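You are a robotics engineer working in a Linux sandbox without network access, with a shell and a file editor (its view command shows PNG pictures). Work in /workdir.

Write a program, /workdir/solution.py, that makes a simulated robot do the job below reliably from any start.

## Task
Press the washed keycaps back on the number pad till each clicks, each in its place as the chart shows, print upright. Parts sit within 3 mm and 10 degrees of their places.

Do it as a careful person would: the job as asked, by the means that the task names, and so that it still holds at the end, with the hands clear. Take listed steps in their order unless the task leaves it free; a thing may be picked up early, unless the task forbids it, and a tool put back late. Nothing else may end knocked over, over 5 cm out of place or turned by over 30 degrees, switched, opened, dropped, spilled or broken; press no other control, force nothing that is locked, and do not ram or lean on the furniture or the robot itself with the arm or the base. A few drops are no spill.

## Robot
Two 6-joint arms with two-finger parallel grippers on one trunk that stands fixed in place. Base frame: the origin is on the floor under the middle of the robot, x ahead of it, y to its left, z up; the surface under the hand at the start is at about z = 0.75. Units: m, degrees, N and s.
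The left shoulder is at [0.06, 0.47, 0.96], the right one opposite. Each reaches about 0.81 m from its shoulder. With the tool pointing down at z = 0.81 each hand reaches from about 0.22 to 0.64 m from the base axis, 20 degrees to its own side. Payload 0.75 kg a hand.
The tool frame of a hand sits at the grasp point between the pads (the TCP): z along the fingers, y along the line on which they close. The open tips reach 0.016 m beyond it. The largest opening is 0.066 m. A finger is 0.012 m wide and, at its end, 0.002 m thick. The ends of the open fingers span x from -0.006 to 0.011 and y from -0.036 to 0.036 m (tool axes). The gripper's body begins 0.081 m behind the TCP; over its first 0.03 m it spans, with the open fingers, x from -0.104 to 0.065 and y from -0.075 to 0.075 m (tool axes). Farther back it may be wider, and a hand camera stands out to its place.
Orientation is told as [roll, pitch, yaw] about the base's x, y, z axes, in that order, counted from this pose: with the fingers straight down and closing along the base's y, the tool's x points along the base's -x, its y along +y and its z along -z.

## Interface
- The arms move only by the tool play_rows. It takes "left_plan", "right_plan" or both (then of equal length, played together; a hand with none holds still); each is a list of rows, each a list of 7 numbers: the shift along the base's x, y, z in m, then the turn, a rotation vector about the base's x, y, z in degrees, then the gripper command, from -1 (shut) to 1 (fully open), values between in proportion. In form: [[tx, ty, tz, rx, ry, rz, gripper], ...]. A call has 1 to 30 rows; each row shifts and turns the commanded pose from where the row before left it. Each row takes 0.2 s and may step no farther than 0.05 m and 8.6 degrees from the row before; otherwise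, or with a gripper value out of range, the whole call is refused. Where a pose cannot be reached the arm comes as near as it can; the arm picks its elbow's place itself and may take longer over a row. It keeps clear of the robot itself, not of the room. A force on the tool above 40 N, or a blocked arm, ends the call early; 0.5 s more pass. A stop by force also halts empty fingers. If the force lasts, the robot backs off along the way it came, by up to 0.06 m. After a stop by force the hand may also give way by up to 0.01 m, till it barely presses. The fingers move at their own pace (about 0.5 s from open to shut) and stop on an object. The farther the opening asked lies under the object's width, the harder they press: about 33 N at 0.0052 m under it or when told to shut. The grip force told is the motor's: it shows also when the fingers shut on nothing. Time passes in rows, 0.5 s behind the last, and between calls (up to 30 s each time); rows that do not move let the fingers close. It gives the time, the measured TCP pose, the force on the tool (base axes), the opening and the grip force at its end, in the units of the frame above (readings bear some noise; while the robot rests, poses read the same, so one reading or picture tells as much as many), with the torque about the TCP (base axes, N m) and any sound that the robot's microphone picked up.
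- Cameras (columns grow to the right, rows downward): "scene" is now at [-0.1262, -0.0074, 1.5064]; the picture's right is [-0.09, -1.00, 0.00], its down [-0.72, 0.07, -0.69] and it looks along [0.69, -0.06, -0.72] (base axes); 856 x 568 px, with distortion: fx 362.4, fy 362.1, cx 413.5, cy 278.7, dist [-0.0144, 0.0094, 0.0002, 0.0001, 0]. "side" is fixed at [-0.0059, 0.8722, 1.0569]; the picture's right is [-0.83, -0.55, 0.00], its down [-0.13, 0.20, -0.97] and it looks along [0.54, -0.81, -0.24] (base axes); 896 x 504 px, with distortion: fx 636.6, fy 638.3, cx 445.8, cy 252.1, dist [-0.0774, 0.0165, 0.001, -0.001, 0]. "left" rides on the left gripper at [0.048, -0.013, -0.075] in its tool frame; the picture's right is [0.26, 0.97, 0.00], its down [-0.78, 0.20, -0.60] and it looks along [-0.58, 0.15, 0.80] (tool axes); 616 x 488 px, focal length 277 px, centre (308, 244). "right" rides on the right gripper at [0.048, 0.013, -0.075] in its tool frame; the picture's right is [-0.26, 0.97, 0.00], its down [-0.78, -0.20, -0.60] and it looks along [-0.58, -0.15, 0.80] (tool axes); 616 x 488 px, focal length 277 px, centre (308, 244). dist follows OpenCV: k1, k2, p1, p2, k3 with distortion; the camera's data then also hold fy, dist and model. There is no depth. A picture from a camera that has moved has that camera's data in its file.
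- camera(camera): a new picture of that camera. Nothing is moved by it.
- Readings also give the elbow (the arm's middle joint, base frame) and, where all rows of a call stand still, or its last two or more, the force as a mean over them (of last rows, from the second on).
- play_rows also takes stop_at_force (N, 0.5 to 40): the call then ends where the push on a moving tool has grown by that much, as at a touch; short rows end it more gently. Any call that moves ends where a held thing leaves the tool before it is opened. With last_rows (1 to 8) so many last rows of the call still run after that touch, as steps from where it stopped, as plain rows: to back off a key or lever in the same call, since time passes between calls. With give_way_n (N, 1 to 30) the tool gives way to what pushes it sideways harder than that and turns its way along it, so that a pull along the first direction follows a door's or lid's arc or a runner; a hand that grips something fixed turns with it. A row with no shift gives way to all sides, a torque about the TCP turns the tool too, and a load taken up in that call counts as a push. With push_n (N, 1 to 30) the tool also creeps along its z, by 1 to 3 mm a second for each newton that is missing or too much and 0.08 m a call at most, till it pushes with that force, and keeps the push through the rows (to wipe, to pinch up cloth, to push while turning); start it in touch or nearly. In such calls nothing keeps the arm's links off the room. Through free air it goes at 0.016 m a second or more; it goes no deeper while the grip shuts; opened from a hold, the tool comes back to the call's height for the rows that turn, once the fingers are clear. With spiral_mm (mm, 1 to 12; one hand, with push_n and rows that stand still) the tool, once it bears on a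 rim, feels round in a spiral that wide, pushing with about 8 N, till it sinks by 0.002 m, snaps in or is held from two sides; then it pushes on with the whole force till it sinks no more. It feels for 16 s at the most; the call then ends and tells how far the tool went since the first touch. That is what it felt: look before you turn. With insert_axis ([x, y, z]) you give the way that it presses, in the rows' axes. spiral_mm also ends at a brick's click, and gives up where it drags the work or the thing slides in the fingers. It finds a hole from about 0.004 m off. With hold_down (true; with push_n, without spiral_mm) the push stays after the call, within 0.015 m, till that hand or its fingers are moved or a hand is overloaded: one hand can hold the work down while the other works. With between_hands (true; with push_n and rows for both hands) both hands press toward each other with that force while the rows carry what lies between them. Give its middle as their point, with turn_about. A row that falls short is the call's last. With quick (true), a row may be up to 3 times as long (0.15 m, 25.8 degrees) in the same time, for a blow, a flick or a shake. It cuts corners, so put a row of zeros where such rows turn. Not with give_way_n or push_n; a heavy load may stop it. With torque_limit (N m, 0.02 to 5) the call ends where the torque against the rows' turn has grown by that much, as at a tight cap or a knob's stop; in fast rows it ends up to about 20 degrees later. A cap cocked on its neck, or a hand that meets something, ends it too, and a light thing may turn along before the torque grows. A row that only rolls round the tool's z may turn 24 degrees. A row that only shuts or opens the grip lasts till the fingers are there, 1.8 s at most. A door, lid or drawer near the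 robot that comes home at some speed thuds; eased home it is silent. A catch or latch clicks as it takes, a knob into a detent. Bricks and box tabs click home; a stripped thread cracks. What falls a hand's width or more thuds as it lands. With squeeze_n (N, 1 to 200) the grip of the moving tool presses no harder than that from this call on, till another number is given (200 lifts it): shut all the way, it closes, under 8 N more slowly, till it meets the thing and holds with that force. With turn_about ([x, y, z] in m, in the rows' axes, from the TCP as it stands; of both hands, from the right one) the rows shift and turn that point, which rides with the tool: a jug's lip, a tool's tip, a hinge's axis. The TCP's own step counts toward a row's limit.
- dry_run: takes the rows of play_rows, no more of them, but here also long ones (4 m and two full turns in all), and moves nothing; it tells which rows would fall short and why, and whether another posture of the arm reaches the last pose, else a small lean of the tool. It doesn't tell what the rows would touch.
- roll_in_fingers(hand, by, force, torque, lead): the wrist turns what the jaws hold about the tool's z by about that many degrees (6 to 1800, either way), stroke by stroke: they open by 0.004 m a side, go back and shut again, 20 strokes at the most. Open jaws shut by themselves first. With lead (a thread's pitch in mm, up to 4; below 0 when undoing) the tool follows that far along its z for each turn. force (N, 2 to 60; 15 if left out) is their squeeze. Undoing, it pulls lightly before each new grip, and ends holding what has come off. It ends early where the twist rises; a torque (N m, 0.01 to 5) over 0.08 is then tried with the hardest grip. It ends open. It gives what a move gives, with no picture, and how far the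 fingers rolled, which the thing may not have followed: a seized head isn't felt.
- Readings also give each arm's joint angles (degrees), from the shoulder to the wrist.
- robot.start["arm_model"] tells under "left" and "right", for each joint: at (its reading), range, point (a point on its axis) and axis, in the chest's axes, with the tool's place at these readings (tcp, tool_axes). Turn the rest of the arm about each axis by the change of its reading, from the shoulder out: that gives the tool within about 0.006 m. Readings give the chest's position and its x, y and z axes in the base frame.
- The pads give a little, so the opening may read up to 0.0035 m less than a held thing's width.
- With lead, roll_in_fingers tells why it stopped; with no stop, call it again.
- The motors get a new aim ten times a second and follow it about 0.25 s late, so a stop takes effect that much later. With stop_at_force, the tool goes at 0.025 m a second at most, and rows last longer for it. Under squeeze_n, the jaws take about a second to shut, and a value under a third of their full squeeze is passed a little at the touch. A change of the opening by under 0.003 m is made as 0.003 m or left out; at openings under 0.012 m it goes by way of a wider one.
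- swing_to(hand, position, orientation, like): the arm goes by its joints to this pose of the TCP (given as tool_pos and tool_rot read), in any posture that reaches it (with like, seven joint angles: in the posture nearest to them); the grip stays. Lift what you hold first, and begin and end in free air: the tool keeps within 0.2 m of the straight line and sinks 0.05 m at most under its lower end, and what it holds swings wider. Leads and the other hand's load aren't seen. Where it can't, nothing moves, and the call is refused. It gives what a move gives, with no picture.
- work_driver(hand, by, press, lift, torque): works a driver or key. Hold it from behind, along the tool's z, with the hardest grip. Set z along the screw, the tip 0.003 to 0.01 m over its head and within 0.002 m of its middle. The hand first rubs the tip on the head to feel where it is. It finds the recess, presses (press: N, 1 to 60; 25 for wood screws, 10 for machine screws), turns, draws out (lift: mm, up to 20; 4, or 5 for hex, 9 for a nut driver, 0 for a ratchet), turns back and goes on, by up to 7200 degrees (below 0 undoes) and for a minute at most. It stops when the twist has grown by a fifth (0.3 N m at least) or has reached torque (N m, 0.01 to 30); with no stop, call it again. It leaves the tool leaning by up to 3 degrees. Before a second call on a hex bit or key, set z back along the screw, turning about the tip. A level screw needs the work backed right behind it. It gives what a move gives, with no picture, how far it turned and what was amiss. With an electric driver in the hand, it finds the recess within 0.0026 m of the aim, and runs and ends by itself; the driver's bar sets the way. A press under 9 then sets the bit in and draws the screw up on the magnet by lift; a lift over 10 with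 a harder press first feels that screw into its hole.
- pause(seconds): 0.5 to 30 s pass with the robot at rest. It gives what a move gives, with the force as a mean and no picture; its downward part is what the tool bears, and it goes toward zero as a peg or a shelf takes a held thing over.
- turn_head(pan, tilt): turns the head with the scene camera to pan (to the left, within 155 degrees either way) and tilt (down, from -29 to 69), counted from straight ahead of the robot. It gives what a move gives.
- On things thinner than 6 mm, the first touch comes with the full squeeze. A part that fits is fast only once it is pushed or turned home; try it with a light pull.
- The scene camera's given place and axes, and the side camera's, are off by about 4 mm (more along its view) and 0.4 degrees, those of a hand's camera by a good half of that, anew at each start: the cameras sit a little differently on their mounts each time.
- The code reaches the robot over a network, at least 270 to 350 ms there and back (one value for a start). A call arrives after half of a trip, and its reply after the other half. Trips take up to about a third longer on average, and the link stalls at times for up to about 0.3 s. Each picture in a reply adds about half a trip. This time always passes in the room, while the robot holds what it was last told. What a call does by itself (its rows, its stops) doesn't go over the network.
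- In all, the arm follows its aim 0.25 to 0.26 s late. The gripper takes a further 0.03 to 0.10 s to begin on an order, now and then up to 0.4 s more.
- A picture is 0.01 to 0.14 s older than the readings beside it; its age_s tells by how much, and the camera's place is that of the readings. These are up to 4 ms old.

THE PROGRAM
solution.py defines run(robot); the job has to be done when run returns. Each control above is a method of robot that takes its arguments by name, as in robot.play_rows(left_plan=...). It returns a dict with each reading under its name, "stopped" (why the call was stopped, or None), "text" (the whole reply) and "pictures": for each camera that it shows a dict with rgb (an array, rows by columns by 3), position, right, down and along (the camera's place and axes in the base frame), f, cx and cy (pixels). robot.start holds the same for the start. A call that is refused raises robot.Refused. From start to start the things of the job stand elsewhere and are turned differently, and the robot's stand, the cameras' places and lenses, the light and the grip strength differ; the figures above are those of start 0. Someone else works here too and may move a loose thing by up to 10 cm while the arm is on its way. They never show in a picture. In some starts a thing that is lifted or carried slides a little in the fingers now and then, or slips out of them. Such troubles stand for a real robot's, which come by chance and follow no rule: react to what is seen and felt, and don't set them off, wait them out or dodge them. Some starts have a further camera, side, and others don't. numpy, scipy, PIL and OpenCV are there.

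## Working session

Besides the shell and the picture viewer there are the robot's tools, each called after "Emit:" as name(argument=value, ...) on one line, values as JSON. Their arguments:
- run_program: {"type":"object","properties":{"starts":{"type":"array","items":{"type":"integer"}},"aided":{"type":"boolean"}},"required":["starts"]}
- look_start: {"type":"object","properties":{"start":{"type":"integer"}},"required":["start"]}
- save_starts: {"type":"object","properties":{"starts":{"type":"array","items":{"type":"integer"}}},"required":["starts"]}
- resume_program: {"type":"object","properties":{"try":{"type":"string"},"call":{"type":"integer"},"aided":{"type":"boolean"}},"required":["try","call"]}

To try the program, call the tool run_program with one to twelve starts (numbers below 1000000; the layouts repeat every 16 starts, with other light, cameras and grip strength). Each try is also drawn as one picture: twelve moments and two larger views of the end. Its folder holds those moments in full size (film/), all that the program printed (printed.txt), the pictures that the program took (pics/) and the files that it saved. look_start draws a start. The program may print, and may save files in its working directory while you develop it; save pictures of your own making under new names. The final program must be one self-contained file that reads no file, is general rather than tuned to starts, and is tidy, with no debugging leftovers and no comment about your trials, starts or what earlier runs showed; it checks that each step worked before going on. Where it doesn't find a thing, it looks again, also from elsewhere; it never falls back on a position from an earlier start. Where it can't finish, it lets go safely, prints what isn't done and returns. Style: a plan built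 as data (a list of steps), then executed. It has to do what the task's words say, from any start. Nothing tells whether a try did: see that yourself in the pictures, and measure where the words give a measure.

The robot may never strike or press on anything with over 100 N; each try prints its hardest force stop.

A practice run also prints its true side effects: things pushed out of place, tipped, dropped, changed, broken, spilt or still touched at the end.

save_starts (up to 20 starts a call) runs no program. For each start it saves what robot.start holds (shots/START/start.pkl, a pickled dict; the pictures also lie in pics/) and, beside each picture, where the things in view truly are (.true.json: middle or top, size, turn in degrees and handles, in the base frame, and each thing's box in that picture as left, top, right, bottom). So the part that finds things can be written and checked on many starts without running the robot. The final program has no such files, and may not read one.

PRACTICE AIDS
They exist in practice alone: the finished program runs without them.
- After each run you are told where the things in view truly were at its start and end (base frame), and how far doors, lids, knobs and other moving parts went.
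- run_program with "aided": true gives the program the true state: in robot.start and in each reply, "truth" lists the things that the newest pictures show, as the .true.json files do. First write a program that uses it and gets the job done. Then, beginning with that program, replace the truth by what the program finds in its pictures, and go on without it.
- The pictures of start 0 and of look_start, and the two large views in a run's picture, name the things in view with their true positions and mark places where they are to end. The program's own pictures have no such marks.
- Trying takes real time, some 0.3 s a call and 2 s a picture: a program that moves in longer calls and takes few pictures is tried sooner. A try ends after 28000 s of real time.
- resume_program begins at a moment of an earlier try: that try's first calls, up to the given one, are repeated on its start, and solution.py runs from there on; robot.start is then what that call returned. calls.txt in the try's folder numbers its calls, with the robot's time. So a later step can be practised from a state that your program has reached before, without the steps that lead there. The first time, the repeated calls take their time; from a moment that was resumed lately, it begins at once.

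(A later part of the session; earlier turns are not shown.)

View /workdir/v/a.png

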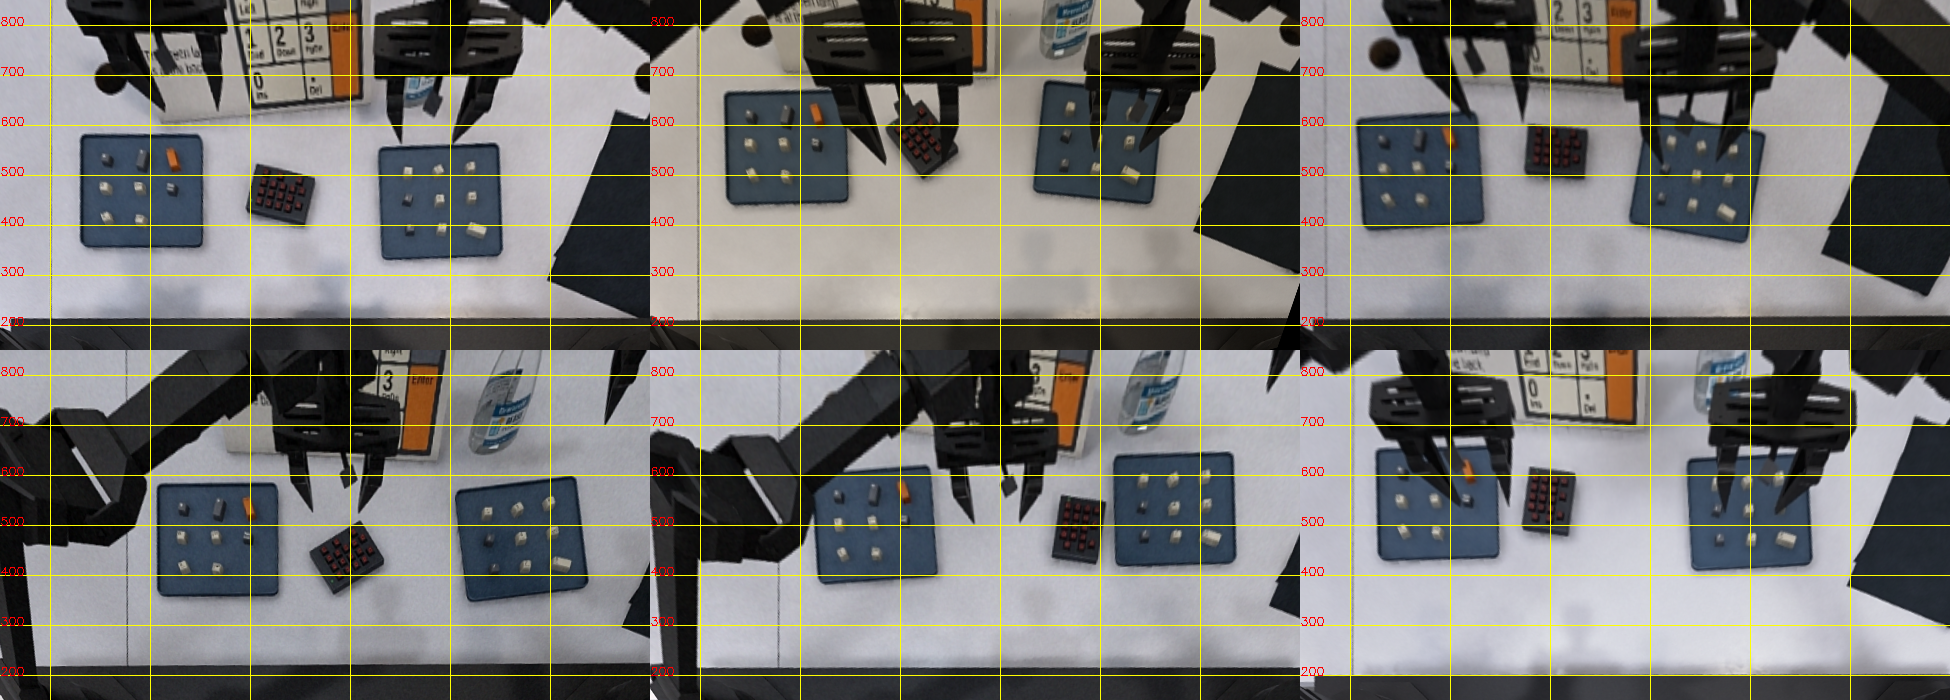

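```bash
cd /workdir && ls && cat lib3.py && cat solution.py | tail -150
```

```text
an4.py
cap0.py
fing.py
geo0.py
kin0.py
lib0.py
lib1.py
lib2.py
lib3.py
mont.py
montage.py
padviews.pkl
pics
rect.py
runs
shots
solution.py
start0
sweep.py
sweep2.py
v
import numpy as np, time, pickle
from scipy.spatial.transform import Rotation as Rot
R0=np.diag([-1.,1,-1])
def pose(r,h):
    return np.array(r[h+'_tool_pos']), Rot.from_euler('xyz',r[h+'_tool_rot'],degrees=True).as_matrix()@R0
def ori(yaw,pitch=0):
    return (Rot.from_euler('z',yaw,degrees=True)*Rot.from_euler('y',-pitch,degrees=True)).as_matrix()@R0
class B:
    def __init__(s,robot):
        s.robot=robot; s.r=robot.start; s.log=[]; s.g={'left':1,'right':1}
    def rows(s,h,rows,tag='',**kw):
        p0,Ra=pose(s.r,h)
        s.r=s.robot.play_rows(**{h+'_plan':[[float(x) for x in r] for r in rows]},**kw)
        p1,Rb=pose(s.r,h)
        s.log.append(dict(kind='move',h=h,rows=np.array(rows),kw=kw,tag=tag,r={k:v for k,v in s.r.items() if k!='pictures'}))
        if tag: print(tag,'cmd',np.round(np.sum(rows,0)[:3]*1000,1),'moved',np.round((p1-p0)*1000,1),np.round(Rot.from_matrix(Rb@Ra.T).as_rotvec(degrees=True),1),'F',s.r[h+'_contact_force'],s.r['time'],s.r['stopped'] or '')
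        return s.r
    def go(s,h,p,R,g=None,n=2):
        if g is not None: s.g[h]=g
        for it in range(n):
            p0,Rc=pose(s.r,h)
            d=np.array(p)-p0; w=Rot.from_matrix(R@Rc.T).as_rotvec(degrees=True)
            k=int(min(28,max(2,np.ceil(np.linalg.norm(d)/0.02),np.ceil(np.linalg.norm(w)/6))))
            s.rows(h,[[*(d/k),*(w/k),s.g[h]]]*k+[[0]*6+[s.g[h]]]*2)
    def snap(s,c,tag=''):
        r=s.robot.camera(camera=c)
        s.log.append(dict(kind='pic',c=c,tag=tag,pic=r['pictures'][c],truth=r.get('truth'),r={k:v for k,v in s.r.items() if k!='pictures'}))
        return r['pictures'][c]
    def save(s): pickle.dump(s.log,open('log.pkl','wb'))
R0=np.diag([-1.,1,-1]); IDX=[0,1,3,4,5,6]
class Kin:
    def __init__(s,start,h):
        m=start['arm_model'][h]; c=np.array(start['chest position'])*1000
        s.q0=np.radians(m['at'])[IDX]; s.P=np.array(m['point'])[IDX]*1000+c; A=np.array(m['axis'])[IDX]; s.A=A/np.linalg.norm(A,axis=1)[:,None]
        s.T0=np.eye(4); s.T0[:3,:3]=Rot.from_matrix(np.array(m['tool_axes']).T).as_matrix(); s.T0[:3,3]=np.array(m['tcp'])*1000+c
    def fk(s,q):
        R=np.eye(3);t=np.zeros(3);A=[];P=[]
        for i in range(6):
            A.append(R@s.A[i]);P.append(R@s.P[i]+t)
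            Ri=Rot.from_rotvec(s.A[i]*(q[i]-s.q0[i])).as_matrix(); t=t+R@(s.P[i]-Ri@s.P[i]); R=R@Ri
        T=np.eye(4);T[:3,:3]=R;T[:3,3]=t;T=T@s.T0
        A=np.array(A);J=np.vstack([np.cross(A,T[:3,3]-np.array(P)).T,A.T]); return T,J
    def ik(s,T,q):
        q=q.copy()
        for i in range(30):
            F,J=s.fk(q); e=np.r_[T[:3,3]-F[:3,3],Rot.from_matrix(T[:3,:3]@F[:3,:3].T).as_rotvec()]
            d=np.linalg.solve(J,e); q+=d*min(1,0.3/np.abs(d).max())
            if np.abs(d).max()<1e-7: break
        return q
def tool(r,h):
    T=np.eye(4);T[:3,3]=np.array(r[h+'_tool_pos'])*1000;T[:3,:3]=Rot.from_euler('xyz',r[h+'_tool_rot'],degrees=True).as_matrix()@R0;return T
def mkT(p,R):
    T=np.eye(4);T[:3,:3]=R;T[:3,3]=p;return T
class J(B):
    def __init__(s,robot):
        super().__init__(robot); s.K={h:Kin(robot.start,h) for h in('left','right')}; s.C={h:tool(robot.start,h) for h in s.K}
    def q(s,h): return s.K[h].ik(tool(s.r,h),np.radians(s.r[h+'_joint angles'])[IDX])
    def swing(s,h,T):
        s.r=s.robot.swing_to(hand=h,position=list(T[:3,3]/1000),orientation=list(Rot.from_matrix(T[:3,:3]@R0).as_euler('xyz',degrees=True))); s.C[h]=T.copy()
        s.log.append(dict(kind='swing',h=h,T=T,r={k:v for k,v in s.r.items() if k!='pictures'}))
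    def path(s,h,Ts,tag='',**kw):
        rows=[]
        for T in Ts:
            C=s.C[h]; rows.append([*((T-C)[:3,3]/1000),*Rot.from_matrix(T[:3,:3]@C[:3,:3].T).as_rotvec(degrees=True),s.g[h]]); s.C[h]=T.copy()
        for i in range(0,len(rows),30):
            s.rows(h,rows[i:i+30],tag,**kw)
        s.log[-1]['C']=s.C[h].copy()
    def jmove(s,h,q,n=None,rest=0):
        K=s.K[h]; qc=K.ik(s.C[h],s.q(h)); T=K.fk(q)[0]; C=s.C[h]
        n=n or int(max(2,np.ceil(np.linalg.norm((T-C)[:3,3])/20),np.ceil(np.degrees(np.abs(q-qc)).sum()/7)))
        s.path(h,[K.fk(qc+(q-qc)*(i+1)/n)[0] for i in range(n)]+[T]*rest); s.log[-1]['qc']=q.copy()
U=19.05
KEYS={'lock':(0,0),'slash':(1,0),'star':(2,0),'minus':(3,0),'seven':(0,1),'eight':(1,1),'nine':(2,1),'plus':(3,1.5),'four':(0,2),'five':(1,2),'six':(2,2),'one':(0,3),'two':(1,3),'three':(2,3),'enter':(3,3.5),'zero':(.5,4),'dot':(2,4)}
XY=np.array([[(c-1.5)*U,(2-r)*U] for c,r in KEYS.values()])
def camT(p):
    R=np.array([p['right'],p['down'],p['along']]).T
    u,s,v=np.linalg.svd(R); T=np.eye(4); T[:3,:3]=u@v; T[:3,3]=np.array(p['position'])*1000; return T
def mk(w,t):
    T=np.eye(4); T[:3,:3]=Rot.from_rotvec(w).as_matrix(); T[:3,3]=t; return T
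def proj(T,X,f=277.3):
    Y=X@T[:3,:3].T+T[:3,3]; return Y[...,:2]/Y[...,2:]*f+[307.5,243.5]
def redblobs(rgb):
    a=cv2.GaussianBlur(rgb.astype(np.float32),(0,0),0.7)
    m=((a[...,0]-(a[...,1]+a[...,2])/2)/(a.sum(2)+30)>0.12)&(a[...,1]<a[...,2]*1.5+8)
    n,l,st,c=cv2.connectedComponentsWithStats(m.astype(np.uint8))
    return c[1:][st[1:,4]>25],st[1:,4][st[1:,4]>25]
def padpose(p,Tw):
    T=np.linalg.inv(camT(p))@Tw
    c,ar=redblobs(p['rgb']); X=np.c_[XY,np.ones(17)*1.0]
    uv=proj(T,X); best=None
    for i in range(17):
        for j in range(len(c)):
            d=c[j]-uv[i]
            if np.hypot(*d)>60: continue
            D=np.linalg.norm(uv[:,None]+d-c[None],axis=2).min(1); s=np.minimum(D,12).sum()
            if best is None or s<best[0]: best=(s,d)
    uv=uv+best[1]
    for th in [12,6,2.5]:
        D=np.linalg.norm(uv[:,None]-c[None],axis=2); j=D.argmin(1); ok=D.min(1)<th
        r=least_squares(lambda x:(proj(T@mk(x[:3],x[3:]),X[ok])-c[j[ok]]).ravel(),np.zeros(6),loss='soft_l1',f_scale=0.5)
        T=T@mk(r.x[:3],r.x[3:]); uv=proj(T,X)
    return T,ok.sum(),np.sqrt(np.mean(r.fun**2))
def ring(hx,hy,r,n=3):
    a=np.linspace(0,np.pi/2,n); o=[]
    for k,(sx,sy) in enumerate([(1,1),(-1,1),(-1,-1),(1,-1)]): o+= [[sx*(hx-r)+r*np.cos(t+k*np.pi/2),sy*(hy-r)+r*np.sin(t+k*np.pi/2)] for t in a]
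    return np.array(o)
def verts(p,ex=(0,0)):
    a,H,rb,rt=p[:4]
    return np.vstack([np.c_[ring(9.025+ex[0],9.025+ex[1],rb),np.full(12,-H)],np.c_[ring(a+ex[0],a+ex[1],rt),np.zeros(12)],np.c_[ring(p[5]+ex[0],p[5]+ex[1],rb),np.full(12,p[4]-H)]])
def silh(T,V):
    uv=proj(T,V); h=cv2.convexHull(uv.astype(np.float32),returnPoints=False).ravel(); o=[]
    for i,j in zip(h,np.roll(h,-1)):
        L=np.linalg.norm(uv[i]-uv[j]); n=int(L/2.5)
        o+=[(i,j,(k+.5)/n) for k in range(n)]
    o=np.array(o); i,j,t=o[:,0].astype(int),o[:,1].astype(int),o[:,2:]
    d=uv[j]-uv[i]; n=np.c_[d[:,1],-d[:,0]]/np.linalg.norm(d,axis=1)[:,None]; P=uv[i]*(1-t)+uv[j]*t; n*=np.sign(((P-uv.mean(0))*n).sum(1))[:,None]
    return i,j,t,P,n
def search(g,P,n,rng):
    s=np.arange(-rng,rng+.01,0.25); Q=P[:,None]+s[None,:,None]*n[:,None]
    pr=map_coordinates(g,[Q[...,1],Q[...,0]],order=1,mode='nearest'); d=-gaussian_filter(pr,(0,2),order=(0,1),mode='nearest')
    i=np.clip(d.argmax(1),1,len(s)-2); r=np.arange(len(i)); a,b,c=d[r,i-1],d[r,i],d[r,i+1]
    return P+(s[i]+0.25*np.clip((a-c)/(2*(a-2*b+c)-1e-9),-1,1))[:,None]*n
def warm(rgb): a=rgb.astype(np.float32); return a[...,0]-0.6*a[...,2]
def fitcap(rgb,T0,p,sig=(1,1,30,30,30,30),ex=(0,0),rngs=(12,8,4,2,2)):
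    g=warm(rgb); V=verts(p,ex); x=np.zeros(6)
    for rng in rngs:
        i,j,t,P,n=silh(T0@mk(x[:3]/57.3,x[3:]),V); m=search(g,P,n,rng); X=V[i]*(1-t)+V[j]*t
        r=least_squares(lambda x:np.r_[((proj(T0@mk(x[:3]/57.3,x[3:]),X)-m)*n).sum(1),x/sig*0.5],x,loss='cauchy',f_scale=max(.3,rng/5)); x=r.x
    return T0@mk(x[:3]/57.3,x[3:]),np.median(np.abs(r.fun)),(i,j,t,m,n)
def findcap(rgb,T0):
    g=cv2.GaussianBlur(warm(rgb),(0,0),1.5); n,l,st,c=cv2.connectedComponentsWithStats((g>8).astype(np.uint8))
    u=proj(T0,np.array([[0,0,-5.]]))[0]; d=np.linalg.norm(c-u,axis=1)+1000*((st[:,4]<200)|(st[:,4]>9000)); k=d.argmin()
    T=T0.copy(); T[:2,3]+=(c[k]-u)/277.3*T0[2,3]; return T
import cv2
from scipy.optimize import least_squares
from scipy.ndimage import map_coordinates, gaussian_filter
np.set_printoptions(suppress=True,linewidth=200,precision=2)
inv=np.linalg.inv
FS=np.array([[[9.314,3.455,12],[14.194,13.688,-12]],[[8.5,.253,15.395],[2,.064,14.99]],[[-2.673,.547,11],[-20.795,5.487,-40]]])
def nominal(h):
    s=1 if h=='left' else -1
    return mkT([47.7,-12.7*s,-75.45],Rot.from_matrix([[.256*s,-.7757,-.5768],[.9667,.2055*s,.1525*s],[0,-.5967,.8025]]).as_matrix())
def mount(rgb,h,op=66.):
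    g=rgb.astype(np.float32).mean(2); X=[];D=[];I=[]
    for sg in(1,-1):
        for (a,b),n in zip(FS,(14,6,14)):
            t=np.linspace(.08,.92,n)[:,None]; X.append((a+(b-a)*t)*[1,sg,1]+[0,sg*op/2,0]); D.append(np.tile((b-a)*[1,sg,1],(n,1))); I.append(np.tile([3,sg*(op/2+5),-2],(n,1)))
    X,D,I=map(np.vstack,(X,D,I)); x=np.zeros(6); M=lambda x:mk([0,0,0],x[3:])@nominal(h)@mk(x[:3]/57.3,[0,0,0])
    for rng in(22,12,6,3,2):
        T=inv(M(x)); uv=proj(T,X); d=proj(T,X+D*1e-3)-uv; n=np.c_[d[:,1],-d[:,0]]/np.linalg.norm(d,axis=1)[:,None]; n*=np.sign(((uv-proj(T,I))*n).sum(1))[:,None]
        m=search(-np.log(g+15) if rng>3 else -g,uv,n,rng)
        r=least_squares(lambda x:np.r_[((proj(inv(M(x)),X)-m)*n).sum(1),x/[.15,.15,.15,2,2,2]*.3],x,loss='cauchy',f_scale=max(.3,rng/6)); x=r.x
    print('mount',h,x,np.median(np.abs(r.fun)).round(2)); return M(x)
def rv(R): return Rot.from_matrix(R[:3,:3]).as_rotvec(degrees=True)
def tr(x,y,z): return mk([0,0,0],[x,y,z])
def rz(a): return mk([0,0,np.radians(a)],[0,0,0])
def ry(a): return mk([0,np.radians(a),0],[0,0,0])
def rx(a): return mk([np.radians(a),0,0],[0,0,0])
FLIP=mkT([0,0,0],R0)
CP=(6.9,11.5,1.2,1.2,5,8.9)
class S(J):
    def __init__(s,robot):
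        super().__init__(robot)
        s.cen={h:np.radians([0,-1,-.65,0,.05,0]) for h in s.K}; s.half={h:np.radians([.18,.85,.45,.2,.2,.2]) for h in s.K}
        s.M={h:mount(robot.start['pictures'][h]['rgb'],h) for h in s.K}
    def T(s,h): return tool(s.r,h)
    def cam(s,h): return s.T(h)@s.M[h]
    def fine(s,h,T,tag='',n=None,learn=True,**kw):
        K=s.K[h]; q=s.q(h); qt=K.ik(T,q); d=qt-q; sg=np.clip(d/np.radians(.06),-1,1); lead=s.cen[h]+sg*s.half[h]
        n=n or int(max(2,np.ceil(np.linalg.norm((T-s.T(h))[:3,3])/12),np.ceil(np.degrees(np.abs(d)).sum()/6)))
        s.path(h,[K.fk(q+d*min(1,(i+1)/n)+lead)[0] for i in range(n+1)],**kw)
        q1=s.q(h); mv=(np.abs(q1-q)>np.radians(.15))&(np.abs(sg)==1)
        if learn: s.cen[h]+=0.6*mv*(qt-q1)
        if tag: print(tag,'err',(s.T(h)-T)[:3,3],rv(s.T(h)@inv(T)),'dq',np.degrees(d),'eq',np.degrees(q1-qt),'F',s.r[h+'_contact_force'],s.r['stopped'] or '',s.sound())
    def sound(s): return [l for l in s.r['text'].split('\n') if 'sound' in l.lower() or 'click' in l.lower()] or ''
    def grip(s,h,mm,**kw):
        s.g[h]=float(np.clip(mm/33-1,-1,1)); s.path(h,[s.C[h]]*1,**kw); print('opening',s.r[h+'_opening'],s.r[h+'_grip_force'],s.sound())
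import builtins
_f=open('dbg.txt','w')
def print(*a): builtins.print(*a,file=_f,flush=True)
        s.r=s.robot.swing_to(hand=h,position=list(T[:3,3]/1000),orientation=list(Rot.from_matrix(T[:3,:3]@R0).as_euler('xyz',degrees=True))); s.C[h]=T.copy()
        s.log.append(dict(kind='swing',h=h,T=T,r={k:v for k,v in s.r.items() if k!='pictures'}))
    def path(s,h,Ts,tag='',**kw):
        rows=[]
        for T in Ts:
            C=s.C[h]; rows.append([*((T-C)[:3,3]/1000),*Rot.from_matrix(T[:3,:3]@C[:3,:3].T).as_rotvec(degrees=True),s.g[h]]); s.C[h]=T.copy()
        for i in range(0,len(rows),30):
            s.rows(h,rows[i:i+30],tag,**kw)
        s.log[-1]['C']=s.C[h].copy()
    def jmove(s,h,q,n=None,rest=0):
        K=s.K[h]; qc=K.ik(s.C[h],s.q(h)); T=K.fk(q)[0]; C=s.C[h]
        n=n or int(max(2,np.ceil(np.linalg.norm((T-C)[:3,3])/20),np.ceil(np.degrees(np.abs(q-qc)).sum()/7)))
        s.path(h,[K.fk(qc+(q-qc)*(i+1)/n)[0] for i in range(n)]+[T]*rest); s.log[-1]['qc']=q.copy()
U=19.05
KEYS={'lock':(0,0),'slash':(1,0),'star':(2,0),'minus':(3,0),'seven':(0,1),'eight':(1,1),'nine':(2,1),'plus':(3,1.5),'four':(0,2),'five':(1,2),'six':(2,2),'one':(0,3),'two':(1,3),'three':(2,3),'enter':(3,3.5),'zero':(.5,4),'dot':(2,4)}
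XY=np.array([[(c-1.5)*U,(2-r)*U] for c,r in KEYS.values()])
def camT(p):
    R=np.array([p['right'],p['down'],p['along']]).T
    u,s,v=np.linalg.svd(R); T=np.eye(4); T[:3,:3]=u@v; T[:3,3]=np.array(p['position'])*1000; return T
def mk(w,t):
    T=np.eye(4); T[:3,:3]=Rot.from_rotvec(w).as_matrix(); T[:3,3]=t; return T
def proj(T,X,f=277.3):
    Y=X@T[:3,:3].T+T[:3,3]; return Y[...,:2]/Y[...,2:]*f+[307.5,243.5]
def redblobs(rgb):
    a=cv2.GaussianBlur(rgb.astype(np.float32),(0,0),0.7)
    m=((a[...,0]-(a[...,1]+a[...,2])/2)/(a.sum(2)+30)>0.12)&(a[...,1]<a[...,2]*1.5+8)
    n,l,st,c=cv2.connectedComponentsWithStats(m.astype(np.uint8))
    return c[1:][st[1:,4]>25],st[1:,4][st[1:,4]>25]
def padpose(p,Tw):
    T=np.linalg.inv(camT(p))@Tw
    c,ar=redblobs(p['rgb']); X=np.c_[XY,np.ones(17)*1.0]
    uv=proj(T,X); best=None
    for i in range(17):
        for j in range(len(c)):
            d=c[j]-uv[i]
            if np.hypot(*d)>60: continue
            D=np.linalg.norm(uv[:,None]+d-c[None],axis=2).min(1); s=np.minimum(D,12).sum()
            if best is None or s<best[0]: best=(s,d)
    uv=uv+best[1]
    for th in [12,6,2.5]:
        D=np.linalg.norm(uv[:,None]-c[None],axis=2); j=D.argmin(1); ok=D.min(1)<th
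        r=least_squares(lambda x:(proj(T@mk(x[:3],x[3:]),X[ok])-c[j[ok]]).ravel(),np.zeros(6),loss='soft_l1',f_scale=0.5)
        T=T@mk(r.x[:3],r.x[3:]); uv=proj(T,X)
    return T,ok.sum(),np.sqrt(np.mean(r.fun**2))
def ring(hx,hy,r,n=3):
    a=np.linspace(0,np.pi/2,n); o=[]
    for k,(sx,sy) in enumerate([(1,1),(-1,1),(-1,-1),(1,-1)]): o+= [[sx*(hx-r)+r*np.cos(t+k*np.pi/2),sy*(hy-r)+r*np.sin(t+k*np.pi/2)] for t in a]
    return np.array(o)
def verts(p,ex=(0,0)):
    a,H,rb,rt=p[:4]
    return np.vstack([np.c_[ring(9.025+ex[0],9.025+ex[1],rb),np.full(12,-H)],np.c_[ring(a+ex[0],a+ex[1],rt),np.zeros(12)],np.c_[ring(p[5]+ex[0],p[5]+ex[1],rb),np.full(12,p[4]-H)]])
def silh(T,V):
    uv=proj(T,V); h=cv2.convexHull(uv.astype(np.float32),returnPoints=False).ravel(); o=[]
    for i,j in zip(h,np.roll(h,-1)):
        L=np.linalg.norm(uv[i]-uv[j]); n=int(L/2.5)
        o+=[(i,j,(k+.5)/n) for k in range(n)]
    o=np.array(o); i,j,t=o[:,0].astype(int),o[:,1].astype(int),o[:,2:]
    d=uv[j]-uv[i]; n=np.c_[d[:,1],-d[:,0]]/np.linalg.norm(d,axis=1)[:,None]; P=uv[i]*(1-t)+uv[j]*t; n*=np.sign(((P-uv.mean(0))*n).sum(1))[:,None]
    return i,j,t,P,n
def search(g,P,n,rng):
    s=np.arange(-rng,rng+.01,0.25); Q=P[:,None]+s[None,:,None]*n[:,None]
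    pr=map_coordinates(g,[Q[...,1],Q[...,0]],order=1,mode='nearest'); d=-gaussian_filter(pr,(0,2),order=(0,1),mode='nearest')
    i=np.clip(d.argmax(1),1,len(s)-2); r=np.arange(len(i)); a,b,c=d[r,i-1],d[r,i],d[r,i+1]
    return P+(s[i]+0.25*np.clip((a-c)/(2*(a-2*b+c)-1e-9),-1,1))[:,None]*n
def warm(rgb): a=rgb.astype(np.float32); return a[...,0]-0.6*a[...,2]
def fitcap(rgb,T0,p,sig=(1,1,30,30,30,30),ex=(0,0),rngs=(12,8,4,2,2)):
    g=warm(rgb); V=verts(p,ex); x=np.zeros(6)
    for rng in rngs:
        i,j,t,P,n=silh(T0@mk(x[:3]/57.3,x[3:]),V); m=search(g,P,n,rng); X=V[i]*(1-t)+V[j]*t
        r=least_squares(lambda x:np.r_[((proj(T0@mk(x[:3]/57.3,x[3:]),X)-m)*n).sum(1),x/sig*0.5],x,loss='cauchy',f_scale=max(.3,rng/5)); x=r.x
    return T0@mk(x[:3]/57.3,x[3:]),np.median(np.abs(r.fun)),(i,j,t,m,n)
def findcap(rgb,T0):
    g=cv2.GaussianBlur(warm(rgb),(0,0),1.5); n,l,st,c=cv2.connectedComponentsWithStats((g>8).astype(np.uint8))
    u=proj(T0,np.array([[0,0,-5.]]))[0]; d=np.linalg.norm(c-u,axis=1)+1000*((st[:,4]<200)|(st[:,4]>9000)); k=d.argmin()
    T=T0.copy(); T[:2,3]+=(c[k]-u)/277.3*T0[2,3]; return T
import cv2
from scipy.optimize import least_squares
from scipy.ndimage import map_coordinates, gaussian_filter
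np.set_printoptions(suppress=True,linewidth=200,precision=2)
inv=np.linalg.inv
FS=np.array([[[9.314,3.455,12],[14.194,13.688,-12]],[[8.5,.253,15.395],[2,.064,14.99]],[[-2.673,.547,11],[-20.795,5.487,-40]]])
def nominal(h):
    s=1 if h=='left' else -1
    return mkT([47.7,-12.7*s,-75.45],Rot.from_matrix([[.256*s,-.7757,-.5768],[.9667,.2055*s,.1525*s],[0,-.5967,.8025]]).as_matrix())
def mount(rgb,h,op=66.):
    g=rgb.astype(np.float32).mean(2); X=[];D=[];I=[]
    for sg in(1,-1):
        for (a,b),n in zip(FS,(14,6,14)):
            t=np.linspace(.08,.92,n)[:,None]; X.append((a+(b-a)*t)*[1,sg,1]+[0,sg*op/2,0]); D.append(np.tile((b-a)*[1,sg,1],(n,1))); I.append(np.tile([3,sg*(op/2+5),-2],(n,1)))
    X,D,I=map(np.vstack,(X,D,I)); x=np.zeros(6); M=lambda x:mk([0,0,0],x[3:])@nominal(h)@mk(x[:3]/57.3,[0,0,0])
    for rng in(22,12,6,3,2):
        T=inv(M(x)); uv=proj(T,X); d=proj(T,X+D*1e-3)-uv; n=np.c_[d[:,1],-d[:,0]]/np.linalg.norm(d,axis=1)[:,None]; n*=np.sign(((uv-proj(T,I))*n).sum(1))[:,None]
        m=search(-np.log(g+15) if rng>3 else -g,uv,n,rng)
        r=least_squares(lambda x:np.r_[((proj(inv(M(x)),X)-m)*n).sum(1),x/[.15,.15,.15,2,2,2]*.3],x,loss='cauchy',f_scale=max(.3,rng/6)); x=r.x
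    print('mount',h,x,np.median(np.abs(r.fun)).round(2)); return M(x)
def rv(R): return Rot.from_matrix(R[:3,:3]).as_rotvec(degrees=True)
def tr(x,y,z): return mk([0,0,0],[x,y,z])
def rz(a): return mk([0,0,np.radians(a)],[0,0,0])
def ry(a): return mk([0,np.radians(a),0],[0,0,0])
def rx(a): return mk([np.radians(a),0,0],[0,0,0])
FLIP=mkT([0,0,0],R0)
CP=(6.9,11.5,1.2,1.2,5,8.9)
class S(J):
    def __init__(s,robot):
        super().__init__(robot)
        s.cen={h:np.radians([0,-1,-.65,0,.05,0]) for h in s.K}; s.half={h:np.radians([.18,.85,.45,.2,.2,.2]) for h in s.K}
        s.M={h:mount(robot.start['pictures'][h]['rgb'],h) for h in s.K}
    def T(s,h): return tool(s.r,h)
    def cam(s,h): return s.T(h)@s.M[h]
    def fine(s,h,T,tag='',n=None,learn=True,**kw):
        K=s.K[h]; q=s.q(h); qt=K.ik(T,q); d=qt-q; sg=np.clip(d/np.radians(.06),-1,1); lead=s.cen[h]+sg*s.half[h]
        n=n or int(max(2,np.ceil(np.linalg.norm((T-s.T(h))[:3,3])/12),np.ceil(np.degrees(np.abs(d)).sum()/6)))
        s.path(h,[K.fk(q+d*min(1,(i+1)/n)+lead)[0] for i in range(n+1)],**kw)
        q1=s.q(h); mv=(np.abs(q1-q)>np.radians(.15))&(np.abs(sg)==1)
        if learn: s.cen[h]+=0.6*mv*(qt-q1)
        if tag: print(tag,'err',(s.T(h)-T)[:3,3],rv(s.T(h)@inv(T)),'dq',np.degrees(d),'eq',np.degrees(q1-qt),'F',s.r[h+'_contact_force'],s.r['stopped'] or '',s.sound())
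    def sound(s): return [l for l in s.r['text'].split('\n') if 'sound' in l.lower() or 'click' in l.lower()] or ''
    def grip(s,h,mm,**kw):
        s.g[h]=float(np.clip(mm/33-1,-1,1)); s.path(h,[s.C[h]]*1,**kw); print('opening',s.r[h+'_opening'],s.r[h+'_grip_force'],s.sound())
import builtins
_f=open('dbg.txt','w')
def print(*a): builtins.print(*a,file=_f,flush=True)
def run(robot):
  b=S(robot)
  try:
    h='left'; T={t['name'].split()[0]:t for t in robot.start['truth']}
    pad=tr(454,139,766.5)@rz(-14)@tr(0,-4,0)
    b.swing('right',mkT([400,20,870],ori(60,50))); b.fine('right',mkT([425,70,800],ori(60,52)))
    name='three'; t=T[name]; cap=tr(*(np.array(t['centre'])*1000+[0,0,6]))@rz(t['yaw'])
    G=rz(90)@FLIP@tr(-3.7,0,5-15.2)   # tool in cap frame
    b.swing(h,tr(0,0,100)@cap@G); b.grip(h,32); b.fine(h,tr(0,0,25)@cap@G,'hover')
    for dz in(12,None):
        p=b.snap(h,'cap'); T0=inv(b.cam(h))@cap; Tc,e,_=fitcap(p['rgb'],T0,CP,sig=(.3,.3,30,30,30,30),rngs=(12,8,4,2,2) if dz else (4,3,2,2)); assert e<0.25 and np.linalg.norm((Tc-T0)[:3,3])<10; cap=b.cam(h)@Tc; print('cap',cap[:3,3],rv(cap@rz(-t['yaw'])),e)
        if dz: b.fine(h,tr(0,0,dz)@cap@G,'near')
    b.fine(h,cap@G,'down')
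    def held(tag,I):
        p=b.snap(h,tag); Tc,e,_=fitcap(p['rgb'],inv(b.M[h])@I,CP,sig=(.05,.05,1,3,3,.1),rngs=(4,3,2,2)); I=b.M[h]@Tc; print(tag,'in hand',I[:3,3],rv(G@I),round(e,2)); return I,p
    I,_=held('open',inv(b.T(h))@cap)
    b.grip(h,0,squeeze_n=15); I,_=held('shut',I)
    b.fine(h,tr(0,0,40)@b.T(h),'lift'); I,_=held('lifted',I)
    seat=tr(*XY[list(KEYS).index(name)],0)
    b.fine(h,tr(0,0,60)@pad@seat@inv(I),'over',n=40,learn=False); b.fine(h,tr(0,0,40)@pad@seat@inv(I),'over')
    for z in(26,20,20,17,16,15,14,13,12,11,10,9,8,7,6):
        p=b.snap(h,'z'); Tp,n,rms=padpose(dict(rgb=p['rgb'],position=b.cam(h)[:3,3]/1000,right=b.cam(h)[:3,0],down=b.cam(h)[:3,1],along=b.cam(h)[:3,2]),pad); pad=b.cam(h)@Tp
        rel=inv(pad@seat)@b.T(h)@I; print('   pad',n,round(rms,2),pad[:3,3],rv(pad),'REL',rel[:3,3],rv(rel))
        if z<=17: b.snap('right','obs')
        if z>=17: goal=pad@seat@inv(I); n0=pad[:3,2]
        b.fine(h,tr(*(n0*z))@goal,'to %d'%z,learn=z>=17)
    b.grip(h,24); b.snap('right','obs'); b.fine(h,tr(0,0,20)@b.T(h),'up'); b.snap('right','obs'); b.snap(h,'after')
  finally: b.save()
```

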